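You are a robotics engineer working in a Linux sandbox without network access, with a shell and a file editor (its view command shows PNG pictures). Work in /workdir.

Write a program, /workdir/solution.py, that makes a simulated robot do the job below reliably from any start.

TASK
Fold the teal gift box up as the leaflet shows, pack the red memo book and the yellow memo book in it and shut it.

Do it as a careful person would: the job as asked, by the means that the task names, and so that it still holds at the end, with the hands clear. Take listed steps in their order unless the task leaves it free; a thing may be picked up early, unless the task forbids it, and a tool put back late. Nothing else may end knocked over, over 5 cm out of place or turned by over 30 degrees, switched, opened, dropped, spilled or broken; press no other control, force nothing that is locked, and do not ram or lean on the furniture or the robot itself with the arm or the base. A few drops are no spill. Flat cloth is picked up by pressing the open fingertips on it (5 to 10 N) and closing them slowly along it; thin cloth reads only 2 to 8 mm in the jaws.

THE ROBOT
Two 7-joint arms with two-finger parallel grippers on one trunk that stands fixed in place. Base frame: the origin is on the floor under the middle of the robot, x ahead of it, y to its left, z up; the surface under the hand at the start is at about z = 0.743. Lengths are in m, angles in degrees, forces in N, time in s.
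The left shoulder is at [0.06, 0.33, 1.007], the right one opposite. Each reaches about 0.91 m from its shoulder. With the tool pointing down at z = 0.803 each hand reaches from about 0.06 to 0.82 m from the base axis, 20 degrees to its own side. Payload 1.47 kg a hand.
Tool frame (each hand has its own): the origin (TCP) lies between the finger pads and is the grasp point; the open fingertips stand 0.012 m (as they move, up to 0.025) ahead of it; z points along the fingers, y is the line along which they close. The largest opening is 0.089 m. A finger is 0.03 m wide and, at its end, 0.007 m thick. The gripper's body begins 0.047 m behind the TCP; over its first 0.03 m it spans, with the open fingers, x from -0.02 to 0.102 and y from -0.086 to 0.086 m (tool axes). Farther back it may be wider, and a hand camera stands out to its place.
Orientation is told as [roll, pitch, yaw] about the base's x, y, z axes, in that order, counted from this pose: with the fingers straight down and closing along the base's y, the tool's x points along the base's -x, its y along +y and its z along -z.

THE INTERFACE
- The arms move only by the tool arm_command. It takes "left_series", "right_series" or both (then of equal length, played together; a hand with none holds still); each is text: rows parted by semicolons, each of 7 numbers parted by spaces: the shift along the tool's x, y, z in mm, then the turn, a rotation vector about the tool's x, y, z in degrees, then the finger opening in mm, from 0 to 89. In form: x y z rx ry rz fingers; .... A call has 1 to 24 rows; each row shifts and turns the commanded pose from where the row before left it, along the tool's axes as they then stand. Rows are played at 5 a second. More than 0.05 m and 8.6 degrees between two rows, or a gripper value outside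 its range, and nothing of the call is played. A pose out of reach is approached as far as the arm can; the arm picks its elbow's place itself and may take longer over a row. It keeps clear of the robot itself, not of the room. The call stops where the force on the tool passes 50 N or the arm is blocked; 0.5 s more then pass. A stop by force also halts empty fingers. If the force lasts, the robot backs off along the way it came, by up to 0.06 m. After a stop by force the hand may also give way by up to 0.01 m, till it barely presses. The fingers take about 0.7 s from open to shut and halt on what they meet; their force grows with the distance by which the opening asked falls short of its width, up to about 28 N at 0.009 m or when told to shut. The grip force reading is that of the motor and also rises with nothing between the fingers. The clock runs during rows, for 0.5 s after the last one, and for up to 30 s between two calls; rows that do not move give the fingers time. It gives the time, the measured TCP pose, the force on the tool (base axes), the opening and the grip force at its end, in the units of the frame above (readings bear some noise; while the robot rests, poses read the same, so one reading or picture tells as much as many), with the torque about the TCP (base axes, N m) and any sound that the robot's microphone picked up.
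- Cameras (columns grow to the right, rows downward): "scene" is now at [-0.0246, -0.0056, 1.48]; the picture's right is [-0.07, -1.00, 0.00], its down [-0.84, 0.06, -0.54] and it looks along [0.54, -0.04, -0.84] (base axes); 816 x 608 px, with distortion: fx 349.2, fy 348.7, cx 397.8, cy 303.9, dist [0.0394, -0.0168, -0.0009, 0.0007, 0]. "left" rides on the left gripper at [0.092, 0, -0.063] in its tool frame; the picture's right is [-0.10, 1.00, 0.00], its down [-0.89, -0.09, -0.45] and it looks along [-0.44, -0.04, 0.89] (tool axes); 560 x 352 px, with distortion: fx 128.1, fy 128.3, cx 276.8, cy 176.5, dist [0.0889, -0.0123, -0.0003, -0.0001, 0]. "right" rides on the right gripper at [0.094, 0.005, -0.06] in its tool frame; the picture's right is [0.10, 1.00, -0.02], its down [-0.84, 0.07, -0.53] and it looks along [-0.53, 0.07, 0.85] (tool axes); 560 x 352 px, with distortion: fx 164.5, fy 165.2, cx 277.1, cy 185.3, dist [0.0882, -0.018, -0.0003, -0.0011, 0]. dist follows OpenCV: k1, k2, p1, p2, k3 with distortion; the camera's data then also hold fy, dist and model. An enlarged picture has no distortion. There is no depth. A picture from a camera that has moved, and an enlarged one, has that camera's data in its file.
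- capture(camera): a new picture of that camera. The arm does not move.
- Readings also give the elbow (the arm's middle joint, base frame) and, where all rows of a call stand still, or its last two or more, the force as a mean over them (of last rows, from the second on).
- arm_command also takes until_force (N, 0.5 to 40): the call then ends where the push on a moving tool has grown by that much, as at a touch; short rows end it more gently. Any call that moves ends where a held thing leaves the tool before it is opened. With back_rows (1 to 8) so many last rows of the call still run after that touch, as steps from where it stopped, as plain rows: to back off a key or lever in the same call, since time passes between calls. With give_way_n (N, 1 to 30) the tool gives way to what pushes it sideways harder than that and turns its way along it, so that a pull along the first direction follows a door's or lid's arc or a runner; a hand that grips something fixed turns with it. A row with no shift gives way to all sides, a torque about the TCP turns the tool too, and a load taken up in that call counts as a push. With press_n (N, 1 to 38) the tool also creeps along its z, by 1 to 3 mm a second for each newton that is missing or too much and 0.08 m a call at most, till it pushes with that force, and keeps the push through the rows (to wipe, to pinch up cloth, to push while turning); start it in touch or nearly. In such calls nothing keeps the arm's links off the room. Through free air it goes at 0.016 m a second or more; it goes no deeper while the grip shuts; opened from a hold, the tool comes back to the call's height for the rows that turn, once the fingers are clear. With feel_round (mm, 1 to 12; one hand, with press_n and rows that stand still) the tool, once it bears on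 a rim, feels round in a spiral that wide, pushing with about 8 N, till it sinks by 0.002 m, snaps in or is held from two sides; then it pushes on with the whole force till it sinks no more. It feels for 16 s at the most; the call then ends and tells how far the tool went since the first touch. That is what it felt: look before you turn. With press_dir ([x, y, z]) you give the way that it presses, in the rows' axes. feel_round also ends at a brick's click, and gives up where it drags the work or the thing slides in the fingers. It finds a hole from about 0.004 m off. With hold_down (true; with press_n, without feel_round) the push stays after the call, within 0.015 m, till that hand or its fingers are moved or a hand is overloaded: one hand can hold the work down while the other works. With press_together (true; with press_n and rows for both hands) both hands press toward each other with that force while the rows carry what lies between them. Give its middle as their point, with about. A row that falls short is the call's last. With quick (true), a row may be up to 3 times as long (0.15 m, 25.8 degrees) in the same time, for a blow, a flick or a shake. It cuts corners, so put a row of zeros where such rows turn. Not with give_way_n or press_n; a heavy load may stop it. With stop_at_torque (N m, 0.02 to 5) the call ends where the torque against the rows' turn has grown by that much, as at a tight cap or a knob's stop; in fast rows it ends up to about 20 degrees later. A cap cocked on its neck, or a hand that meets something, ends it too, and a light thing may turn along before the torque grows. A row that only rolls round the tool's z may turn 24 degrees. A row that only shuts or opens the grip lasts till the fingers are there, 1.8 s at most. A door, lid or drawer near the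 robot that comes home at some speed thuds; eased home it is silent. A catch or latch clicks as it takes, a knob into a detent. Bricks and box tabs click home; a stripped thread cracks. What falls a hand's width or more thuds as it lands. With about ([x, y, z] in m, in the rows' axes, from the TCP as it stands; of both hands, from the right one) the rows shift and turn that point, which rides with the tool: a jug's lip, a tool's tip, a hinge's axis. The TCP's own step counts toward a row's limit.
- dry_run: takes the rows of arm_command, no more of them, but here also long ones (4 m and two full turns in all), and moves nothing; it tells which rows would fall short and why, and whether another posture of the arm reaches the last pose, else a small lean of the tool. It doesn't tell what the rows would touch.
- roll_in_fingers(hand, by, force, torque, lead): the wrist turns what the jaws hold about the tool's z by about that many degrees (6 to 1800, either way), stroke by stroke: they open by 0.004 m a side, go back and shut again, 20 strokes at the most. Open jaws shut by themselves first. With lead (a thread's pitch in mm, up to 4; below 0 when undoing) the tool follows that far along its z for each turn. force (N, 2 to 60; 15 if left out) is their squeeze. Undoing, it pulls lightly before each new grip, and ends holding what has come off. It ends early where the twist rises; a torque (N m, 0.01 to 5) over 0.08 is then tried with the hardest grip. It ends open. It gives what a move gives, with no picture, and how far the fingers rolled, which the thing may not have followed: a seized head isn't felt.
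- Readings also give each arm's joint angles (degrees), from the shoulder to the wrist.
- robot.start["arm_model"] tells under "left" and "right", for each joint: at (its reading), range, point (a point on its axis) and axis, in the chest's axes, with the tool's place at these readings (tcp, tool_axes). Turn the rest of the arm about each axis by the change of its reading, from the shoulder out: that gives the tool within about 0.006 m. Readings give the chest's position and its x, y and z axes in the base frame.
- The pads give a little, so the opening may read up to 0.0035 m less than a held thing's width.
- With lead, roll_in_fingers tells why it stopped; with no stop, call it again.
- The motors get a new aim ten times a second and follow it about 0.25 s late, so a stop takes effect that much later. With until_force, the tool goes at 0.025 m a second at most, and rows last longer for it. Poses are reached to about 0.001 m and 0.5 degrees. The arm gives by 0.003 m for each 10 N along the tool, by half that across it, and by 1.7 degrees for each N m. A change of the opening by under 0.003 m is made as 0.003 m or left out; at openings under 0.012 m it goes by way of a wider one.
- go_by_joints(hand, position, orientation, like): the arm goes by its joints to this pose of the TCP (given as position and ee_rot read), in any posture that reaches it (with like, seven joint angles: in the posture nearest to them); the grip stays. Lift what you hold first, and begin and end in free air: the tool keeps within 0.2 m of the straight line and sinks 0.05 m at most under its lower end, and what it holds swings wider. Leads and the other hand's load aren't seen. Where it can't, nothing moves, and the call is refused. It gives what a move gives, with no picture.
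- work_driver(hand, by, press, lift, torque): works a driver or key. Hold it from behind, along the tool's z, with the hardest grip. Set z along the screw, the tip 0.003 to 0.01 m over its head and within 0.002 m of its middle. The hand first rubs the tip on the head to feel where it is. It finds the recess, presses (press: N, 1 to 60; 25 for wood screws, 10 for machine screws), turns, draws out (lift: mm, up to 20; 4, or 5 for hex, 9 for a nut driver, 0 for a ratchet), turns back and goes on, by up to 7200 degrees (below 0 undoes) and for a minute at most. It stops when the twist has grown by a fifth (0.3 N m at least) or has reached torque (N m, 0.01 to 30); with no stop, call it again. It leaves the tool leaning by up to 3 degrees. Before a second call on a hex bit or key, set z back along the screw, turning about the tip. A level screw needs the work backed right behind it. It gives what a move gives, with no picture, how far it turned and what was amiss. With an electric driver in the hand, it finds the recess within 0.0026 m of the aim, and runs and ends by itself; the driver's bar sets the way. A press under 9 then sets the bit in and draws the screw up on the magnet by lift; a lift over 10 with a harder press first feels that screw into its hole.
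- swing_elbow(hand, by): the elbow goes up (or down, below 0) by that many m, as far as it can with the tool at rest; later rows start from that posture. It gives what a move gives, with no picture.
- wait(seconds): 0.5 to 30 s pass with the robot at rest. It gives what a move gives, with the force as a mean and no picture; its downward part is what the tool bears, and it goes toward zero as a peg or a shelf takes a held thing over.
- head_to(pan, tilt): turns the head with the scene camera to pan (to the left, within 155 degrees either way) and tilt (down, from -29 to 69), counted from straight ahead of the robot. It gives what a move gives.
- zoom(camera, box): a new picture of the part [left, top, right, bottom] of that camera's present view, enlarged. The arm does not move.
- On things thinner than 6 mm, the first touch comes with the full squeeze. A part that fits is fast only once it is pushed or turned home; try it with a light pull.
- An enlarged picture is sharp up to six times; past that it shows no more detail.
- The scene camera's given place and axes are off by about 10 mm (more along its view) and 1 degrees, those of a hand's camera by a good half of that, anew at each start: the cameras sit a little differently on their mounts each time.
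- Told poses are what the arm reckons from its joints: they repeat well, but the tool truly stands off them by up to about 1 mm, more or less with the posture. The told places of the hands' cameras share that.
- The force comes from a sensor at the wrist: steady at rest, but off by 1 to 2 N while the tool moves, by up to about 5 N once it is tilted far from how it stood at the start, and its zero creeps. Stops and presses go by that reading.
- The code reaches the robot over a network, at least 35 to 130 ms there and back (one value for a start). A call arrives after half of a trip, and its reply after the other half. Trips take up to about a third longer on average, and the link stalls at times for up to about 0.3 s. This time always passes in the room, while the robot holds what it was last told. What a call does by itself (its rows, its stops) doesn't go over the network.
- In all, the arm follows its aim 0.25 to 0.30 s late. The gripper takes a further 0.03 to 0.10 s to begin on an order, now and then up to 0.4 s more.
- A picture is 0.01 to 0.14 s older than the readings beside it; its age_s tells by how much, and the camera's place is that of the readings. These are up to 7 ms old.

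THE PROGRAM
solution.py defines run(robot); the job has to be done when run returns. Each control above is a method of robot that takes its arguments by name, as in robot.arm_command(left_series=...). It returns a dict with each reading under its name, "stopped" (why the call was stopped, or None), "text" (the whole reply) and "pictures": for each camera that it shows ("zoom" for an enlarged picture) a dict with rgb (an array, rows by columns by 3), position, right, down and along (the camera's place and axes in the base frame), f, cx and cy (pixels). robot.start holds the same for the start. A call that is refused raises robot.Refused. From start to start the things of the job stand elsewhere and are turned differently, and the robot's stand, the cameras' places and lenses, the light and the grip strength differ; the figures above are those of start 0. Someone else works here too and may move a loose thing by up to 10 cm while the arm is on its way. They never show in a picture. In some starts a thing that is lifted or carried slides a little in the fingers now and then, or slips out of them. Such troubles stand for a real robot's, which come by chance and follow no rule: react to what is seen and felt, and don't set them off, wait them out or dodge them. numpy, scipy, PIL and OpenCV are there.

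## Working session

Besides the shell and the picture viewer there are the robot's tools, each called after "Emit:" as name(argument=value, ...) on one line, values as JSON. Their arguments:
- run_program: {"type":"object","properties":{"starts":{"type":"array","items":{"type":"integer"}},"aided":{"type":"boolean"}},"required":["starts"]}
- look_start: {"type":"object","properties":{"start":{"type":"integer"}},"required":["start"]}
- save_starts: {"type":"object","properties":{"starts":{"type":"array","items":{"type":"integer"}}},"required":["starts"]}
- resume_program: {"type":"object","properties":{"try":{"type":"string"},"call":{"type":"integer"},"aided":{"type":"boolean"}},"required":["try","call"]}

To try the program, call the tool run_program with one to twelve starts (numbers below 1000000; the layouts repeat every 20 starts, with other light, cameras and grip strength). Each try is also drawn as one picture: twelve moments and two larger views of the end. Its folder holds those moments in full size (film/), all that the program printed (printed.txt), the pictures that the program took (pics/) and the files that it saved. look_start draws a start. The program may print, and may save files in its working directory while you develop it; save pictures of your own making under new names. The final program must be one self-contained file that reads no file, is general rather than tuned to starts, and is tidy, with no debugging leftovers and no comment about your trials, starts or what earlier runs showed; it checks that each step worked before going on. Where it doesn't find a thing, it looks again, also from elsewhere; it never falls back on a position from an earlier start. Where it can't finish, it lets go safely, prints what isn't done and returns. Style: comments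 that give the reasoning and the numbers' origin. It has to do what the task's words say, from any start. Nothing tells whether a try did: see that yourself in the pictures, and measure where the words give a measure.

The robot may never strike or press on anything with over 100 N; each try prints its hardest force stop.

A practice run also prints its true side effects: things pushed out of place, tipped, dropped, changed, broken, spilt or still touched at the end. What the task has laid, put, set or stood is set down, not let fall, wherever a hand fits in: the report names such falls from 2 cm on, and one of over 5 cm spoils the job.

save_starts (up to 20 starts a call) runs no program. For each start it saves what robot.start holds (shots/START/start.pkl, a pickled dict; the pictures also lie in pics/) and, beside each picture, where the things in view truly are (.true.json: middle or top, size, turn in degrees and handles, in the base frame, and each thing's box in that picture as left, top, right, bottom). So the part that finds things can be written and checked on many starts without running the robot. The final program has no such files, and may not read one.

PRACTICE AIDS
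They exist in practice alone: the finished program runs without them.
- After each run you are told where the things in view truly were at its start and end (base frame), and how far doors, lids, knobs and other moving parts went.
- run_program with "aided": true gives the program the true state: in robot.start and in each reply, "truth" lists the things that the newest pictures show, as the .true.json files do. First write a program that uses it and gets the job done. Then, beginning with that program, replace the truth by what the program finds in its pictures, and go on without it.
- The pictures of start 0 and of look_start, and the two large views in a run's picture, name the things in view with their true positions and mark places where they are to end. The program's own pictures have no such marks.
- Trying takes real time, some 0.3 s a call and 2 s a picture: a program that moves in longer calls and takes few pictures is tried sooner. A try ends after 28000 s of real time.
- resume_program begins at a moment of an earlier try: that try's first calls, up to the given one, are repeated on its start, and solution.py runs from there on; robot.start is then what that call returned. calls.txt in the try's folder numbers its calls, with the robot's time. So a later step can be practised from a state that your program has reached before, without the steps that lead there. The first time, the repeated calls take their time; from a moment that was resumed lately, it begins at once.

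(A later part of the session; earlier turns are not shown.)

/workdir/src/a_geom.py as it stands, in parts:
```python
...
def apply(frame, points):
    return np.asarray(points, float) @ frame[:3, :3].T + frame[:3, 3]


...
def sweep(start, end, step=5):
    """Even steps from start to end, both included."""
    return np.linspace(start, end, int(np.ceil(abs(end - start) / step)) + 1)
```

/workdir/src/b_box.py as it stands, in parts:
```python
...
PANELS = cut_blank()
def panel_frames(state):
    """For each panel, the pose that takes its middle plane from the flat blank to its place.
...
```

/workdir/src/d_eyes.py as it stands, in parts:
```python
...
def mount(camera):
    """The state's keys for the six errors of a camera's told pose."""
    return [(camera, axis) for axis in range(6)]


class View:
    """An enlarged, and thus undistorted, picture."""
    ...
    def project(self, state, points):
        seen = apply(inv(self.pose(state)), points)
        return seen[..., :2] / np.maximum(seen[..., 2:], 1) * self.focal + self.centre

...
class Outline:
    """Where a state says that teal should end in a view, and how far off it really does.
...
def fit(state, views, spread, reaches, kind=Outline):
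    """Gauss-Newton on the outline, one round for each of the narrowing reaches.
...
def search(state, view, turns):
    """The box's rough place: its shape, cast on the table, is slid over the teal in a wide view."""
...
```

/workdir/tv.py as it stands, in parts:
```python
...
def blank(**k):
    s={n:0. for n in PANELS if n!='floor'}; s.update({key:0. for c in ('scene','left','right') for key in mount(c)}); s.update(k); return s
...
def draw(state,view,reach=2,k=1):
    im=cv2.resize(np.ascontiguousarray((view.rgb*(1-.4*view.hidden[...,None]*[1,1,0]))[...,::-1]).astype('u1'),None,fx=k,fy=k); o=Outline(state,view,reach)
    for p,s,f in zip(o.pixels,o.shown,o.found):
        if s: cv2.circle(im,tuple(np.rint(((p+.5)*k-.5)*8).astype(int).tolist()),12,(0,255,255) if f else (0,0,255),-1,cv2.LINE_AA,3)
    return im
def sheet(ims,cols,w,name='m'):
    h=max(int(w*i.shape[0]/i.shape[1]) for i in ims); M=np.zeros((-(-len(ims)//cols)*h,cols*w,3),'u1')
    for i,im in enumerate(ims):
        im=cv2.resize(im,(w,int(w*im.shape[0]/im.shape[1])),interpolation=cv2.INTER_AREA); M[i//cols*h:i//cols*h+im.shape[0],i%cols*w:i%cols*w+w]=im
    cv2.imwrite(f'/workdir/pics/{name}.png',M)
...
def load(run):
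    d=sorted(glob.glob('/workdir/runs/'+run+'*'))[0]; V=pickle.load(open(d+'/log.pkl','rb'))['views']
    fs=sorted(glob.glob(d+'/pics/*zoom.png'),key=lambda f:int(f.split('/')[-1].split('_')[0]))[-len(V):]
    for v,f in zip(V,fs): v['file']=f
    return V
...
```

View /workdir/runs/075_start105/film.png

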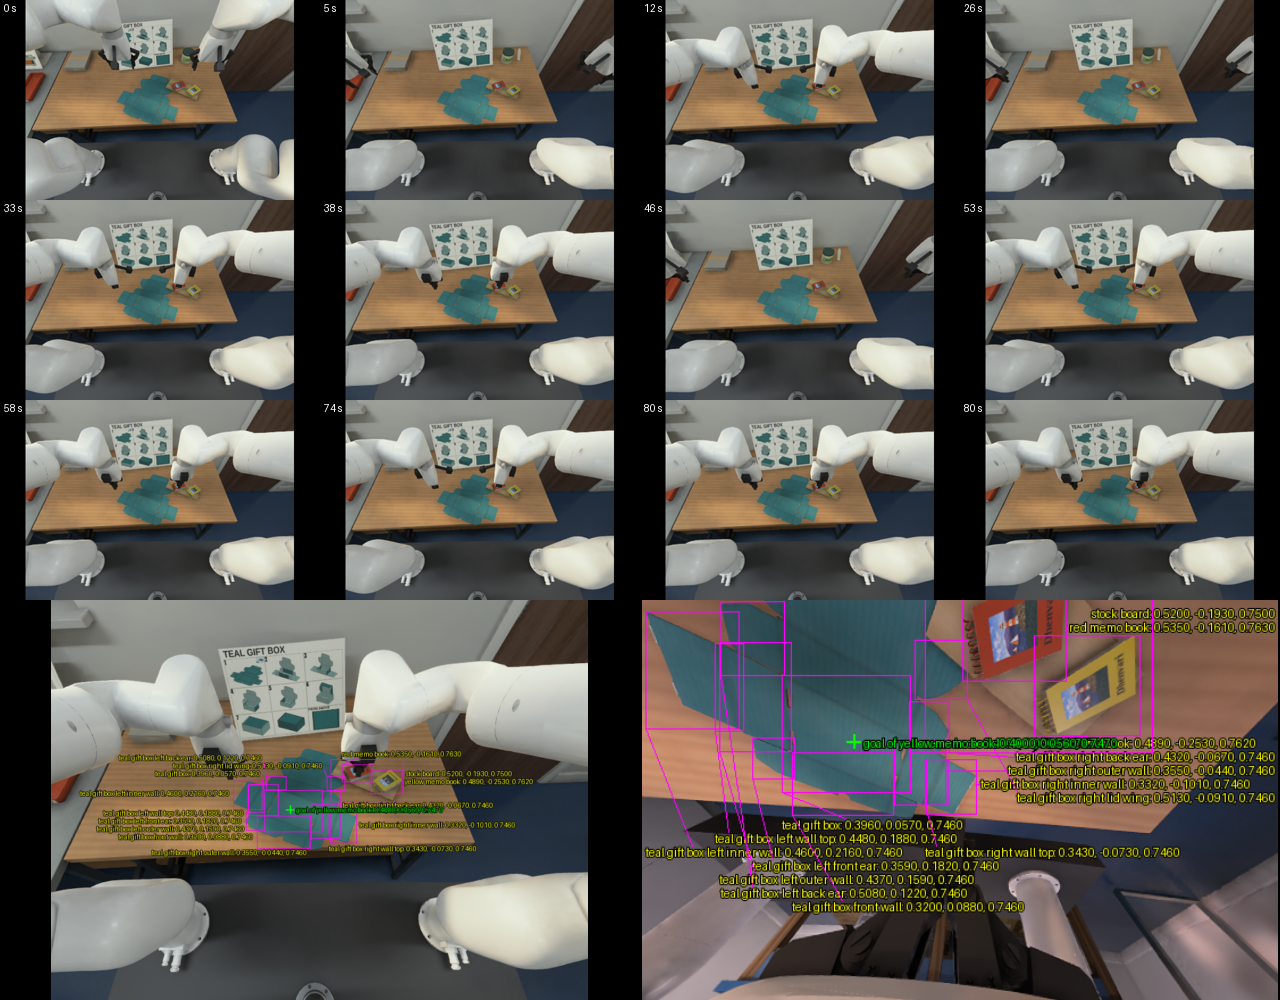

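```bash
cd /workdir && cat runs/075_start105/pics/008_zoom.json; echo; cat > cal.py <<'E'
# cal.py RUNDIR...: replays the survey's calibration on a run's pictures
from tv import *
def zv(f,cam):
    j=json.load(open(f[:-3]+'json')); j['rgb']=cv2.imread(f)[:,:,::-1]; return View(cam,j)
def views_of(d,n=0):
    fs=sorted(glob.glob(d+'/pics/*zoom.png'),key=lambda f:int(f.split('/')[-1].split('_')[0]))[9*n:9*n+9]
    return zv(fs[0],'scene'),[zv(fs[2],'scene')]+[zv(f,c) for f,c in zip(fs[3:],['left','right']*3)]
if __name__=='__main__':
  for d in sys.argv[1:]:
    wide,views=views_of(d)
    s=search(blank(x=450.,y=0.,z=743.,heading=0.),wide,sweep(-180,175))
    s=fit(s,[wide],{'x':20,'y':20,'z':10,'heading':5},(12,8,5,4)); m0=Outline(s,wide,4).match
    spread={'x':30,'y':30,'z':20,'heading':3}
    for c in ('scene','left','right'): spread.update(zip(mount(c),np.array([10,10,15,1,1,1])*(1 if c=='scene' else .6)))
    s=fit(s,views,spread,(60,45,30,20,12,8,5,3,2,2))
    O=[Outline(s,v,3) for v in views]
    print(d[-12:],'%.2f'%m0,*['%.1f'%s[k] for k in ('x','y','z','heading')],'|',*['%.2f(%d)'%(o.match,o.found.sum()) for o in O])
  if len(sys.argv)==2: sheet([draw(s,v,3) for v in views[1:]],2,700)
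E
python3 cal.py runs/075_start105
```

```text
{"position": [0.3289, 0.1738, 0.9999], "right": [-0.4453, 0.8951, 0.0242], "down": [0.7742, 0.3712, 0.5126], "along": [0.4499, 0.247, -0.8583], "f": 180.2, "cx": 263.1, "cy": 175.0, "age_s": 0.028}
075_start105 0.92 395.5 57.7 743.8 -21.9 | 0.95(302) 0.95(228) 0.61(135) 0.99(143) 0.45(69) 0.88(218) 0.53(130)
```

View /workdir/pics/m.png

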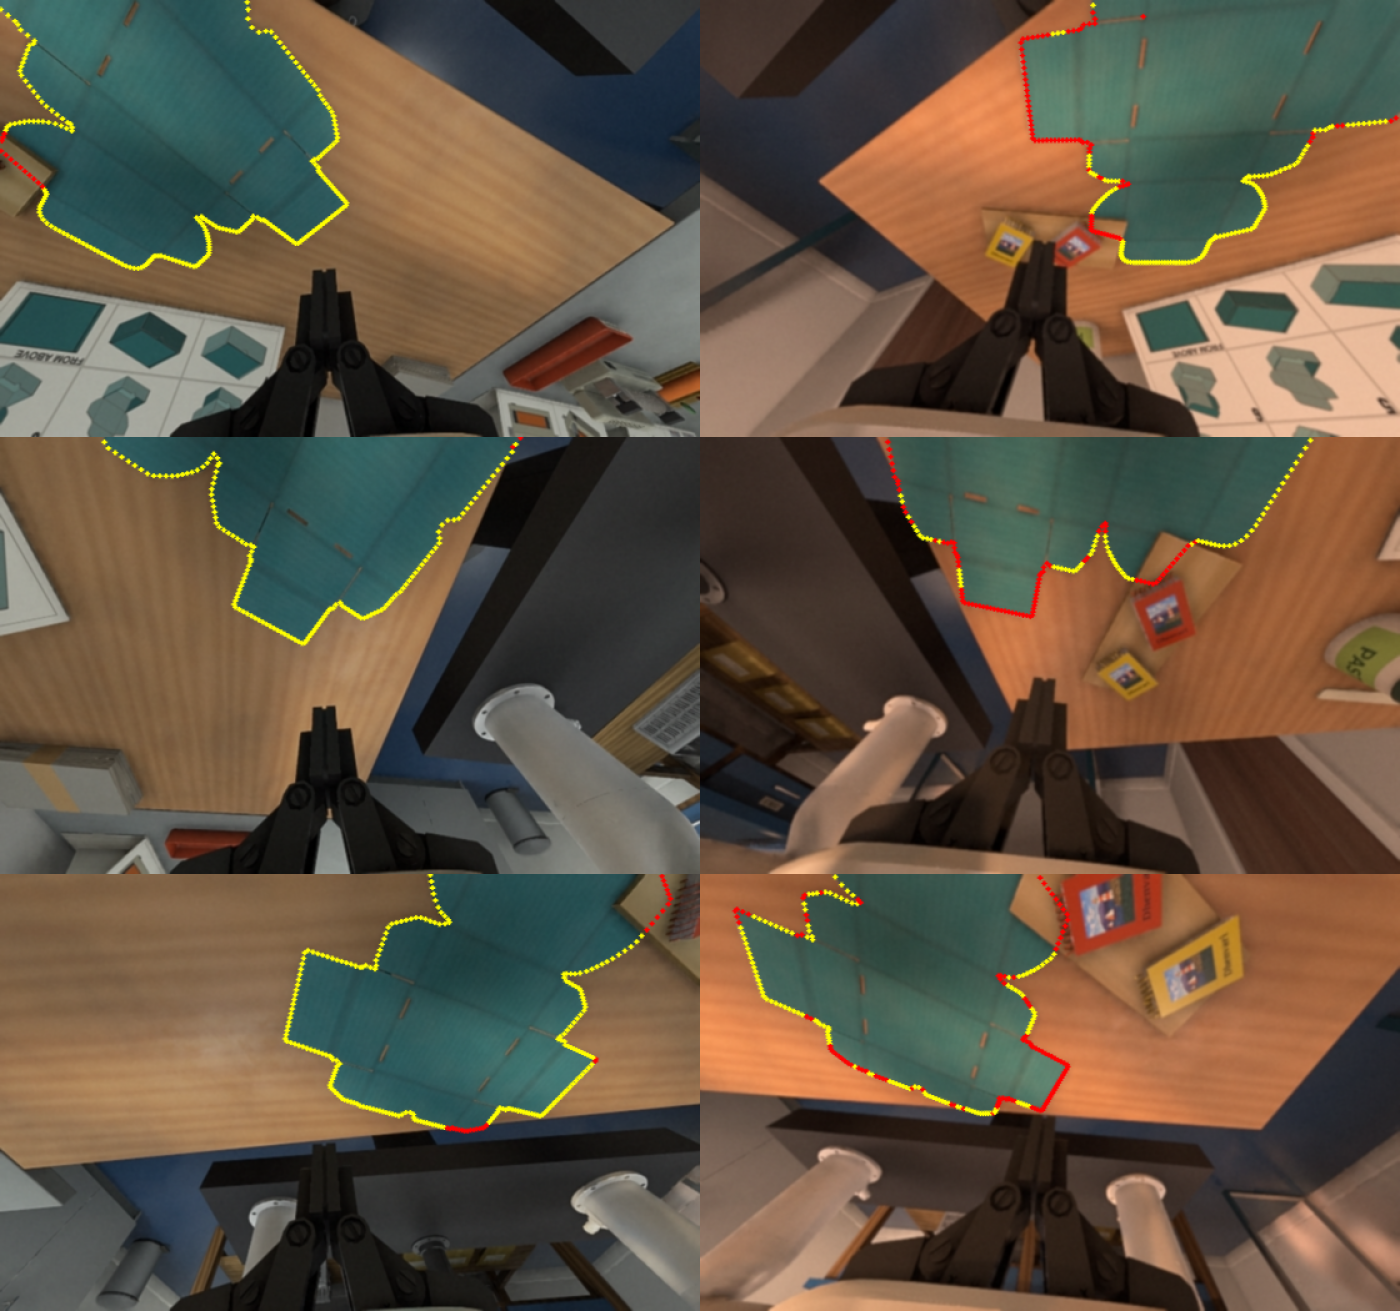

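```bash
cd /workdir && ls shots | wc -l; ls shots | sort -n | tr '\n' ' '; python3 cal.py runs/075_start1* ; df -h /workdir | tail -1
```

```text
20
0 1 2 3 4 5 6 7 8 9 10 11 12 13 14 15 16 17 18 19 075_start100 0.98 418.5 204.0 741.9 -26.1 | 1.00(318) 1.00(167) 1.00(247) 1.00(109) 0.99(173) 1.00(208) 0.95(252)
075_start101 1.00 308.8 205.2 752.5 6.6 | 1.00(318) 0.98(215) 0.98(257) 0.99(149) 1.00(157) 0.98(239) 0.99(246)
075_start102 0.98 392.3 167.6 751.8 20.6 | 1.00(315) 0.99(232) 1.00(232) 0.99(159) 1.00(139) 0.99(254) 0.99(247)
075_start103 0.98 474.1 160.1 735.1 -16.0 | 1.00(317) 1.00(241) 1.00(217) 1.00(133) 1.00(139) 0.99(216) 0.99(191)
075_start104 0.99 353.2 273.4 741.3 18.6 | 1.00(318) 1.00(233) 1.00(233) 1.00(158) 1.00(130) 1.00(211) 0.99(257)
075_start105 0.92 395.5 57.7 743.8 -21.9 | 0.95(302) 0.95(228) 0.61(135) 0.99(143) 0.45(69) 0.88(218) 0.53(130)
075_start106 0.98 432.8 199.0 756.6 4.0 | 1.00(318) 1.00(225) 1.00(220) 1.00(146) 1.00(127) 1.00(218) 1.00(201)
075_start107 0.98 333.3 115.6 732.9 21.4 | 1.00(316) 0.99(302) 1.00(219) 1.00(188) 0.99(122) 0.99(270) 0.99(255)
075_start109 0.96 333.0 43.5 744.1 26.2 | 0.96(304) 1.00(199) 0.98(246) 1.00(153) 0.98(151) 0.99(214) 0.98(256)
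075_start111 0.93 306.8 187.1 747.4 -29.9 | 0.93(297) 1.00(162) 1.00(206) 1.00(104) 0.99(154) 0.98(228) 0.98(176)
075_start113 0.97 393.6 276.6 736.4 -16.5 | 1.00(318) 1.00(238) 1.00(224) 1.00(127) 1.00(147) 0.99(236) 1.00(155)
075_start118 0.97 590.6 187.7 740.5 27.0 | 1.00(312) 1.00(280) 0.96(205) 0.97(140) 1.00(113) 1.00(128) 0.87(157)
/dev/vda        252G  3.4G   78G   5% /
```

Emit:
save_starts(starts=[1000,1001,1002,1003,1004,1005,1006,1007,1008,1009,1010,1011,1012,1013,1014,1015,1016,1017,1018,105])

```text
shots/1000: start.pkl, pics/000_scene.true.json, pics/000_right.true.json, pics/000_left.true.json
shots/1001: start.pkl, pics/000_scene.true.json, pics/000_right.true.json, pics/000_left.true.json
shots/1002: start.pkl, pics/000_scene.true.json, pics/000_right.true.json, pics/000_left.true.json
shots/1003: start.pkl, pics/000_scene.true.json, pics/000_right.true.json, pics/000_left.true.json
shots/1004: start.pkl, pics/000_scene.true.json, pics/000_right.true.json, pics/000_left.true.json
shots/1005: start.pkl, pics/000_scene.true.json, pics/000_right.true.json, pics/000_left.true.json
shots/1006: start.pkl, pics/000_scene.true.json, pics/000_right.true.json, pics/000_left.true.json
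shots/1007: start.pkl, pics/000_scene.true.json, pics/000_right.true.json, pics/000_left.true.json
shots/1008: start.pkl, pics/000_scene.true.json, pics/000_right.true.json, pics/000_left.true.json
shots/1009: start.pkl, pics/000_scene.true.json, pics/000_right.true.json, pics/000_left.true.json
shots/1010: start.pkl, pics/000_scene.true.json, pics/000_right.true.json, pics/000_left.true.json
shots/1011: start.pkl, pics/000_scene.true.json, pics/000_right.true.json, pics/000_left.true.json
shots/1012: start.pkl, pics/000_scene.true.json, pics/000_right.true.json, pics/000_left.true.json
shots/1013: start.pkl, pics/000_scene.true.json, pics/000_right.true.json, pics/000_left.true.json
shots/1014: start.pkl, pics/000_scene.true.json, pics/000_right.true.json, pics/000_left.true.json
shots/1015: start.pkl, pics/000_scene.true.json, pics/000_right.true.json, pics/000_left.true.json
shots/1016: start.pkl, pics/000_scene.true.json, pics/000_right.true.json, pics/000_left.true.json
shots/1017: start.pkl, pics/000_scene.true.json, pics/000_right.true.json, pics/000_left.true.json
shots/1018: start.pkl, pics/000_scene.true.json, pics/000_right.true.json, pics/000_left.true.json
shots/105: start.pkl, pics/000_scene.true.json, pics/000_right.true.json, pics/000_left.true.json
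```

```bash
cd /workdir && cat > col.py <<'E'
from cal import *
import os
R={}
for d in sorted(glob.glob('runs/07[1-5]_start*')):
    if len(glob.glob(d+'/pics/*zoom.png'))>=9 and 'go_by' in open(d+'/calls.txt').readline(): R[int(d.split('start')[1].split('_')[0])]=d
out={}
for n,d in R.items():
    wide,views=views_of(d)
    s=search(blank(x=450.,y=0.,z=743.,heading=0.),wide,sweep(-40,40))
    s=fit(s,[wide],{'x':20,'y':20,'z':10,'heading':5},(12,8,5,4))
    spread={'x':30,'y':30,'z':20,'heading':3}
    for c in ('scene','left','right'): spread.update(zip(mount(c),np.array([10,10,15,1,1,1])*(1 if c=='scene' else .6)))
    s=fit(s,views,spread,(60,45,30,20,12,8,5,3,2,2)); out[n]=(d,s)
    line='%4d'%n
    for v in (wide,views[3],views[4]):
        M=np.zeros(v.teal.shape,'u1')
        for name,f in panel_frames(s).items(): cv2.fillPoly(M,[np.rint(v.project(s,apply(f,PANELS[name][1]@np.eye(2,3)))).astype(np.int32)],1)
        I=cv2.erode(M,np.ones((9,9)))>0; W=(cv2.dilate(M,np.ones((31,31)))-cv2.dilate(M,np.ones((13,13))))>0
        q=(v.rgb[...,1]+v.rgb[...,2])/2/(v.rgb[...,0]+1)
        h,w=q.shape
        G=(slice(h-12,h-2),slice(w//2-60,w//2+60)) if v.camera!='scene' else (slice(h-90,h-40),slice(w//2-60,w//2+60))
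        line+=' | %3d %3d %3d q %.2f %.2f %.2f w %.2f g %.2f'%(*np.median(v.rgb[I],0),*np.percentile(q[I],[5,50,95]),np.median(q[W]),np.median(q[G]))
    print(line)
pickle.dump(out,open('surveys.pkl','wb'))
E
python3 col.py
```

```text
  15 |  61 138 150 q 2.12 2.30 2.47 w 0.76 g 1.56 |  49 112 116 q 2.07 2.24 2.45 w 0.74 g 0.94 |  40  94  96 q 2.08 2.31 2.50 w 0.72 g 0.96
  19 |  63 115 128 q 1.74 1.87 1.99 w 0.71 g 1.04 |  45  81  91 q 1.72 1.84 2.00 w 0.69 g 0.85 |  51  83  89 q 1.53 1.66 1.77 w 0.62 g 0.82
   4 |  66 121 122 q 1.67 1.80 1.90 w 0.69 g 0.98 |  57 101 101 q 1.66 1.76 1.88 w 0.67 g 0.90 |  55  99  98 q 1.64 1.77 1.88 w 0.68 g 0.86
   5 |  59 125 122 q 1.82 2.05 2.21 w 0.63 g 0.97 |  41  95  98 q 2.05 2.25 2.47 w 0.68 g 0.98 |  45 103 103 q 2.00 2.24 2.46 w 0.70 g 0.92
  24 |  64 144 144 q 2.03 2.21 2.38 w 0.74 g 1.09 |  63 145 145 q 2.11 2.28 2.46 w 0.79 g 1.07 |  59 129 126 q 1.96 2.14 2.31 w 0.69 g 0.95
  25 |  61 115  96 q 1.54 1.68 1.79 w 0.66 g 0.86 |  45  92  81 q 1.75 1.85 1.99 w 0.72 g 0.85 |  44  95  86 q 1.81 2.02 2.18 w 0.79 g 0.91
  29 |  72 146 134 q 1.78 1.93 2.08 w 0.77 g 0.96 |  58 126 116 q 1.89 2.04 2.21 w 0.82 g 1.01 |  55 121 111 q 1.87 2.06 2.21 w 0.80 g 0.94
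  31 |  88 147 141 q 1.47 1.65 1.88 w 0.64 g 0.91 |  74 125 120 q 1.50 1.62 1.76 w 0.64 g 0.91 |  54 104 110 q 1.56 1.85 2.10 w 0.68 g 0.89
  33 |  67 133 122 q 1.71 1.87 1.99 w 0.72 g 1.00 |  50 104 100 q 1.84 1.99 2.15 w 0.74 g 0.94 |  55 112 104 q 1.79 1.93 2.09 w 0.73 g 0.98
  36 |  65 115 113 q 1.57 1.76 1.95 w 0.56 g 0.95 |  56  99 100 q 1.58 1.76 1.99 w 0.57 g 0.85 |  51  91  89 q 1.59 1.77 2.04 w 0.56 g 0.80
  38 |  56  97  96 q 1.58 1.69 1.78 w 0.65 g 0.95 |  59 102  99 q 1.57 1.66 1.76 w 0.68 g 0.90 |  57  96  91 q 1.48 1.59 1.68 w 0.63 g 0.83
  39 |  70 124 125 q 1.64 1.76 1.84 w 0.69 g 0.99 |  67 123 124 q 1.70 1.82 1.92 w 0.74 g 0.95 |  52 108 114 q 1.88 2.07 2.19 w 0.79 g 1.09
  40 |  60 101  88 q 1.41 1.55 1.64 w 0.60 g 0.83 |  51  97  91 q 1.67 1.78 1.91 w 0.69 g 0.85 |  53  97  88 q 1.59 1.72 1.84 w 0.67 g 0.79
  41 |  65 126 125 q 1.77 1.91 2.04 w 0.68 g 1.02 |  54 106 103 q 1.76 1.89 2.02 w 0.69 g 0.93 |  50 101  95 q 1.74 1.89 2.02 w 0.66 g 0.91
  42 |  64 108 115 q 1.58 1.70 1.80 w 0.65 g 0.98 |  60  96 100 q 1.51 1.60 1.69 w 0.62 g 0.90 |  50  85  90 q 1.57 1.70 1.80 w 0.64 g 0.89
  43 |  48  98 102 q 1.79 2.06 2.33 w 0.70 g 1.03 |  53 109 112 q 1.80 2.05 2.35 w 0.72 g 0.88 |  56 111 113 q 1.73 1.97 2.27 w 0.71 g 0.92
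  46 |  58 114 113 q 1.74 1.91 2.05 w 0.59 g 0.91 |  52 105 104 q 1.77 1.94 2.10 w 0.60 g 0.89 |  48  96  92 q 1.72 1.90 2.06 w 0.57 g 0.80
  47 |  91 180 166 q 1.67 1.88 2.01 w 0.62 g 0.99 |  57 120 110 q 1.75 1.95 2.10 w 0.63 g 0.90 |  64 128 115 q 1.72 1.86 1.99 w 0.61 g 0.86
  48 |  52  97  98 q 1.64 1.80 1.92 w 0.62 g 0.93 |  39  74  76 q 1.70 1.86 2.02 w 0.63 g 0.93 |  46  84  84 q 1.64 1.80 1.93 w 0.61 g 0.83
  49 |  68 134 123 q 1.75 1.87 1.98 w 0.73 g 1.05 |  63 129 120 q 1.82 1.94 2.06 w 0.78 g 1.03 |  60 121 112 q 1.78 1.90 2.01 w 0.72 g 0.96
  50 |  65 122 119 q 1.68 1.82 1.93 w 0.71 g 0.97 |  62 117 114 q 1.68 1.81 1.94 w 0.73 g 0.90 |  58 110 106 q 1.68 1.82 1.95 w 0.73 g 0.90
  51 |  61 118 119 q 1.74 1.90 2.02 w 0.77 g 1.02 |  64 117 117 q 1.66 1.78 1.90 w 0.75 g 0.88 |  59 113 117 q 1.77 1.92 2.05 w 0.76 g 0.98
  54 |  59 109 119 q 1.72 1.87 1.99 w 0.65 g 0.96 |  34  66  71 q 1.79 1.95 2.12 w 0.63 g 0.82 |  48  92 100 q 1.80 1.95 2.08 w 0.66 g 0.86
  57 |  55 103  92 q 1.59 1.72 1.82 w 0.69 g 0.90 |  57 110 104 q 1.71 1.81 1.92 w 0.73 g 0.87 |  48  92  83 q 1.63 1.76 1.87 w 0.69 g 0.85
  60 |  57 104 116 q 1.73 1.89 2.05 w 0.65 g 0.94 |  46  85  94 q 1.75 1.87 2.02 w 0.64 g 0.83 |  51  94 103 q 1.74 1.91 2.11 w 0.66 g 0.84
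  61 |  76 133 133 q 1.60 1.74 1.90 w 0.76 g 1.08 |  60 106 106 q 1.56 1.73 1.87 w 0.77 g 0.97 |  64 110 104 q 1.51 1.64 1.84 w 0.72 g 0.91
  62 |  54 107 103 q 1.76 1.90 2.02 w 0.73 g 1.02 |  43  85  80 q 1.74 1.88 2.03 w 0.72 g 0.93 |  44  85  78 q 1.66 1.80 1.93 w 0.69 g 0.86
  68 |  51 109 109 q 1.92 2.11 2.25 w 0.78 g 1.17 |  53 119 119 q 2.06 2.18 2.35 w 0.81 g 1.18 |  40  91  90 q 2.04 2.21 2.36 w 0.79 g 1.14
 100 |  73 133 125 q 1.60 1.73 1.84 w 0.68 g 0.98 |  71 136 129 q 1.71 1.82 1.93 w 0.73 g 0.95 |  54 104  98 q 1.68 1.80 1.93 w 0.70 g 0.93
 101 |  59 111 111 q 1.70 1.86 1.97 w 0.70 g 1.03 |  75 142 146 q 1.78 1.90 1.99 w 0.77 g 1.00 |  52 102 103 q 1.81 1.97 2.09 w 0.69 g 1.07
 102 |  75 134 121 q 1.54 1.69 1.84 w 0.73 g 0.99 |  85 149 132 q 1.51 1.65 1.82 w 0.73 g 0.90 |  78 140 127 q 1.57 1.72 1.88 w 0.75 g 0.94
 103 |  76 140 130 q 1.61 1.79 2.01 w 0.72 g 1.48 |  85 153 139 q 1.58 1.72 1.95 w 0.72 g 0.88 |  75 134 124 q 1.54 1.73 1.95 w 0.70 g 0.85
 104 |  58 112 104 q 1.67 1.81 1.93 w 0.61 g 0.93 |  50  99  91 q 1.73 1.87 2.02 w 0.63 g 0.85 |  64 121 111 q 1.67 1.82 1.96 w 0.63 g 0.87
 105 |  63 102  97 q 1.35 1.55 1.68 w 0.54 g 0.83 |  45  87  88 q 1.72 1.87 2.04 w 0.64 g 0.85 |  59  85  75 q 1.15 1.32 1.46 w 0.48 g 0.64
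 106 |  60 110 115 q 1.72 1.84 1.94 w 0.70 g 1.05 |  55 104 110 q 1.77 1.91 2.03 w 0.73 g 0.97 |  52  98 104 q 1.77 1.91 2.03 w 0.73 g 1.02
 107 |  63 112 121 q 1.66 1.81 1.93 w 0.68 g 0.94 |  62 112 126 q 1.74 1.86 1.97 w 0.70 g 0.94 |  70 125 141 q 1.70 1.86 1.97 w 0.71 g 0.92
 109 |  61 110 115 q 1.64 1.79 1.91 w 0.65 g 0.94 |  60 106 107 q 1.59 1.71 1.83 w 0.65 g 0.84 |  51  97 103 q 1.74 1.90 2.02 w 0.67 g 0.94
 111 |  64 123 129 q 1.80 1.95 2.07 w 0.68 g 0.98 |  52 104 111 q 1.85 1.98 2.12 w 0.69 g 0.91 |  46  94 102 q 1.90 2.08 2.24 w 0.69 g 0.93
 113 |  41  90  89 q 1.90 2.12 2.31 w 0.67 g 1.06 |  37  79  76 q 1.89 2.05 2.27 w 0.65 g 0.85 |  35  74  71 q 1.84 2.03 2.22 w 0.63 g 0.88
 118 |  68 126 122 q 1.65 1.79 1.91 w 0.59 g 0.92 |  50  96  95 q 1.77 1.90 2.08 w 0.63 g 0.88 |  50  98  97 q 1.75 1.90 2.07 w 0.63 g 0.86
```

```bash
cd /workdir && cat ed.py; cat src/z_dev.py; cat t3.py; cat sm.py; for s in 100 118 104 113; do echo == $s; awk '{ $1="";$2="";$3=""; print}' runs/075_start$s/calls.txt | sort | uniq -c; grep -n "go_by" runs/075_start$s/calls.txt | cut -d: -f2- | tr '\n' ';'; echo; done
```

```text
A='/workdir/src/c_arms.py'; J='/workdir/src/e_job.py'; K='/workdir/src/d_look.py'; EY='/workdir/src/d_eyes.py'; DEV='/workdir/src/z_dev.py'
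def sub(f,a,b):
    s=open(f).read(); assert s.count(a)==1,(a,s.count(a)); open(f,'w').write(s.replace(a,b))
def between(f,a,b,new):
    s=open(f).read(); assert s.count(a)==1,(a,s.count(a)); i=s.index(a); j=s.index(b,i+1) if b else len(s); open(f,'w').write(s[:i]+new+s[j:])


# ================================================================ practice overlay
import pickle, sys, traceback
np.set_printoptions(precision=1, suppress=True, linewidth=200)
TN = {'front': 'front wall', 'back': 'back wall', 'lid': 'lid', 'tuck': 'tuck flap'}
AB = {'front': 'F', 'back': 'B', 'lid': 'LID', 'tuck': 'TK'}
for _n in ('left', 'right'):
    for _a, _b, _c in (('front ear', 'front ear', 'FE'), ('back ear', 'back ear', 'BE'), ('outer', 'outer wall', 'O'), ('ridge', 'wall top', 'T'), ('inner', 'inner wall', 'I'), ('wing', 'lid wing', 'W')):
        TN[f'{_n} {_a}'] = f'{_n} {_b}'; AB[f'{_n} {_a}'] = _n[0].upper() + _c
class D:
    truth = {}; fresh = set(); calls = []; views = []; lines = []; n = 0; marks = []
def log(*a): D.lines.append('[%d] ' % D.n + ' '.join(map(str, a)))
_call = Rig.call
def call(self, control, **k):
    D.n += 1; c0 = self.clicks; r = _call(self, control, **k)
    D.fresh = {t['name'] for t in r.get('truth') or []}; D.truth.update({t['name']: t for t in r.get('truth') or []})
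    where = ['%s:%d' % (f.name, f.lineno) for f in traceback.extract_stack()[-8:-1] if f.name in vars(Job)][-2:]
    D.calls.append(dict(n=D.n, control=control, args=k, where=where, true=true_state(), **{a: b for a, b in r.items() if a not in ('pictures', 'truth')}))
    if r.get('stopped') and 'as much as' not in r['stopped'] and 'held thing' not in r['stopped']: log('STOP', where, r['stopped'][:90])
    if control != 'zoom':
        for l in r['text'].split('\n'):
            if l.startswith('heard') or 'out of reach' in l: log(where, l[:220])
    return r
Rig.call = call
def true_state():
    s = {k: D.truth['teal gift box ' + v]['now'] for k, v in TN.items() if 'teal gift box ' + v in D.fresh}
    if 'teal gift box' in D.fresh:
        b = D.truth['teal gift box']; s.update(x=b['centre'][0] * 1000, y=b['centre'][1] * 1000, heading=(b['yaw'] + 270) % 360 - 180)
    return s
def show(s): return ' '.join('%s=%.0f' % (AB[k], s[k]) for k in AB if abs(s.get(k, 0)) > 1.4) + (' | %.0f %.0f %.1f' % (s['x'], s['y'], s['heading']) if 'x' in s else '')
_view = Eyes.view
def view(self, camera, *a, **k):
    v = _view(self, camera, *a, **k)
    D.views.append(dict(n=D.n, camera=camera, where=D.calls[-1]['where'], state=dict(self.state), true=true_state(), truth={k: D.truth[k] for k in D.truth if 'book' in k or k == 'teal gift box'}, hidden=cv2.imencode('.png', v.hidden.astype('u1'))[1], hands={s: (h.pose(), h.width()) for s, h in self.rig.hands.items()}, told=v.told, f=v.focal, centre=v.centre))
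    return v
Eyes.view = view
_look = Eyes.look
def look(self):
    n = len(D.views); _look(self); t = true_state(); s = self.state; D.views[-1]['after'] = dict(s)
    bad = ' '.join('%s %.0f/%.0f' % (AB.get(k, k), s[k], t[k]) for k in t if abs(s[k] - t[k]) > (2.6 if k in 'xy' else 5) and (k in self.creases or k not in AB))
    if bad or len(D.views) > n + 1: log('  look', len(D.views) - n, bad)
Eyes.look = look
_check = check
def check(fine, why):
    f = sys._getframe(1); L = f.f_locals
    if 'under the book' in why or 'where it was put' in why or 'came down' in why:
        b = L['book']; t = D.truth.get(b['colour'] + ' memo book'); v = L.get('view') or L['views'][-1]
        log('  book', why[:16], 'match %.2f %.2f' % (Cover(b, v, 4).match, Outline(L['self'].eyes.state, v, 2).match), 'err', apply(cover_frame(b), (b['spiral'] * 4, 0, -8)) - np.array(t['centre']) * 1000, 'pitch %.0f/%.0f' % (b['pitch'], t['tilt']), 'w %.1f/%.0f' % (b['width'], t['size'][0] * 1000), L.get('lean', ''))
    _check(fine, why)
def trouble(self, *a):
    Exception.__init__(self, *a); c = D.calls[-1]; log('TROUBLE', c['where'], a[0][:110], show(true_state()))
Trouble.__init__ = trouble
def saved(job):
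    e = job.eyes
    return pickle.dumps(dict(job={k: v for k, v in vars(job).items() if k not in ('rig', 'hands', 'eyes')}, eyes={k: v for k, v in vars(e).items() if k not in ('rig', 'whole')},
        whole={k: (v.told, v.focal, v.centre, v.teal.shape) for k, v in e.whole.items()}, hands={s: (h.aim, h.opening) for s, h in job.hands.items()}, reading={k: v for k, v in job.rig.reading.items() if k not in ('pictures', 'truth')}, n=D.n))
def restored(robot, blob):
    d = pickle.loads(blob); job = Job.__new__(Job); rig = job.rig = Rig.__new__(Rig); rig.robot, rig.reading, rig.clicks = robot, d['reading'], 0
    job.hands = rig.hands = {s: Hand(rig, s) for s in SIDE}
    for s, h in job.hands.items(): h.aim, h.opening = d['hands'][s]
    e = job.eyes = Eyes.__new__(Eyes); e.rig = rig; vars(e).update(d['eyes']); vars(job).update(d['job']); D.n = d['n']
    e.whole = {k: View(k, dict(rgb=np.zeros((*sh, 3)), right=T[:3, 0], down=T[:3, 1], along=T[:3, 2], position=T[:3, 3] / 1000, f=f, cx=c[0], cy=c[1])) for k, (T, f, c, sh) in d['whole'].items()}
    return job
BLOB = None; FIRST = 0; LAST = 99; EXTRA = None
def run(robot):
    job = restored(robot, BLOB) if BLOB else Job(robot)
    try:
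        for i, (f, *a) in enumerate(job.steps()):
            if isinstance(f, str): f, *a = a
            if not FIRST <= i <= LAST: continue
            D.marks.append((i, D.n, saved(job))); job.attempt(f, *a)
            log(i, f.__name__, *a, '|', show({k: v for k, v in job.eyes.state.items() if k in job.eyes.creases or k not in AB}), 't=%.0f' % job.rig.reading['clock'])
            if i == 0: log('  true', show(true_state()), 'z %.1f' % job.eyes.state['z'], D.truth.get('teal gift box', {}).get('foot_top_z'), 'place', job.place[:2, 3], heading_of(job.place).round())
        if EXTRA: EXTRA(job)
        log('END', show(true_state()))
    except Trouble as e: job.eyes.box_view()
    except Exception: log(traceback.format_exc())
    open('log.txt', 'w').write('\n'.join(D.lines) + '\n'); pickle.dump(dict(calls=D.calls, views=D.views, marks=D.marks), open('log.pkl', 'wb'))
    print(D.lines[-1][:100])
from tv import *
import re
for r,a,b in [x.split(':') for x in sys.argv[1:]]:
    d=glob.glob('runs/'+r)[0]; L=pickle.load(open(d+'/log.pkl','rb')); print(r); z0=[v for v in L['views'] if 'after' in v][0]['after']['z']
    for c in L['calls']:
        if int(a)<=c['n']<=int(b) and c['control']!='zoom':
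            t=c['true']; B=inv(level(t['x'],t['y'],z0,t['heading'])); o=''
            for h in ('left','right'):
                T=pose(Rotation.from_euler('xyz',c[h+'_ee_rot'],degrees=True).as_matrix(),np.array(c[h+'_position'])*1000)@DOWN
                o+=' %s%s f%s'%(h[0],apply(B@T,((15 if h=='left' else -15),0,tip_ahead(c[h+'_gripper_width']*1000))),np.array(c[h+'_wrist_force']).round())
            print(c['n'],c['where'][-1],'%.0f %.0f %.0f F%.0f'%(t['x'],t['y'],t['heading'],t.get('front',-9)),re.sub(r'\s+',' ',o).replace('. ',' ').replace('.]',']'))
# sm.py RUN [all]: short logs
import sys,glob,re
for d in sorted(glob.glob('/workdir/runs/'+sys.argv[1]+'*')):
    print('==',d.split('/')[-1]); L=open(d+'/log.txt').read().strip().split('\n'); last={}; out=''
    for l in L:
        m=re.match(r'\[(\d+)\] (\d+) \w+[^|]*\| ([^|]*)\| (.*)',l)
        if m:
            now=dict(x.split('=') for x in m[3].split()); out+=' <%s>'%m[2]+''.join(' %s=%s'%(k,v) for k,v in now.items() if abs(int(v)-int(last.get(k,0)))>8); last=now
            if m[2] in('1','12','18'): out+=' @'+m[4]
        elif 'heard: click' in l and 'roll_side' in l: out+=' c'*l.count('click')
        elif ' true ' in l: out+=' '+re.sub(r'\s+',' ',l[l.index(' z '):])
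        elif ' book ' in l and ' match ' in l:
            w=re.search(r'match (\S+) (\S+) err \[(.*)\] pitch (\S+)/(\S+)',l); e=[float(x) for x in w[3].split()]
            out+=' b' if float(w[1])>.55 and max(map(abs,e[:2]))<3 and abs(abs(float(w[4]))-float(w[5]))<4 else '\n'+re.sub(r'\s+',' ',l)
        elif ' END ' in l: out+=' END'
        else: out+='\n'+re.sub(r'\s+',' ',l)[:230]
    print(out)
== 100
    212    arm_command
      2    go_by_joints
     18    wait
     56    zoom
1 2.2 s go_by_joints;2 4.9 s go_by_joints;
== 118
    272    arm_command
      2    go_by_joints
     18    wait
     62    zoom
1 2.2 s go_by_joints;2 8.4 s go_by_joints;
== 104
    218    arm_command
      5    go_by_joints
     18    wait
     56    zoom
1 2.2 s go_by_joints;2 3.9 s go_by_joints;40 81.6 s go_by_joints;182 481.0 s go_by_joints;295 768.8 s go_by_joints;
== 113
    216    arm_command
      4    go_by_joints
     18    wait
     56    zoom
1 2.4 s go_by_joints;2 5.0 s go_by_joints;39 83.5 s go_by_joints;262 694.5 s go_by_joints;
```

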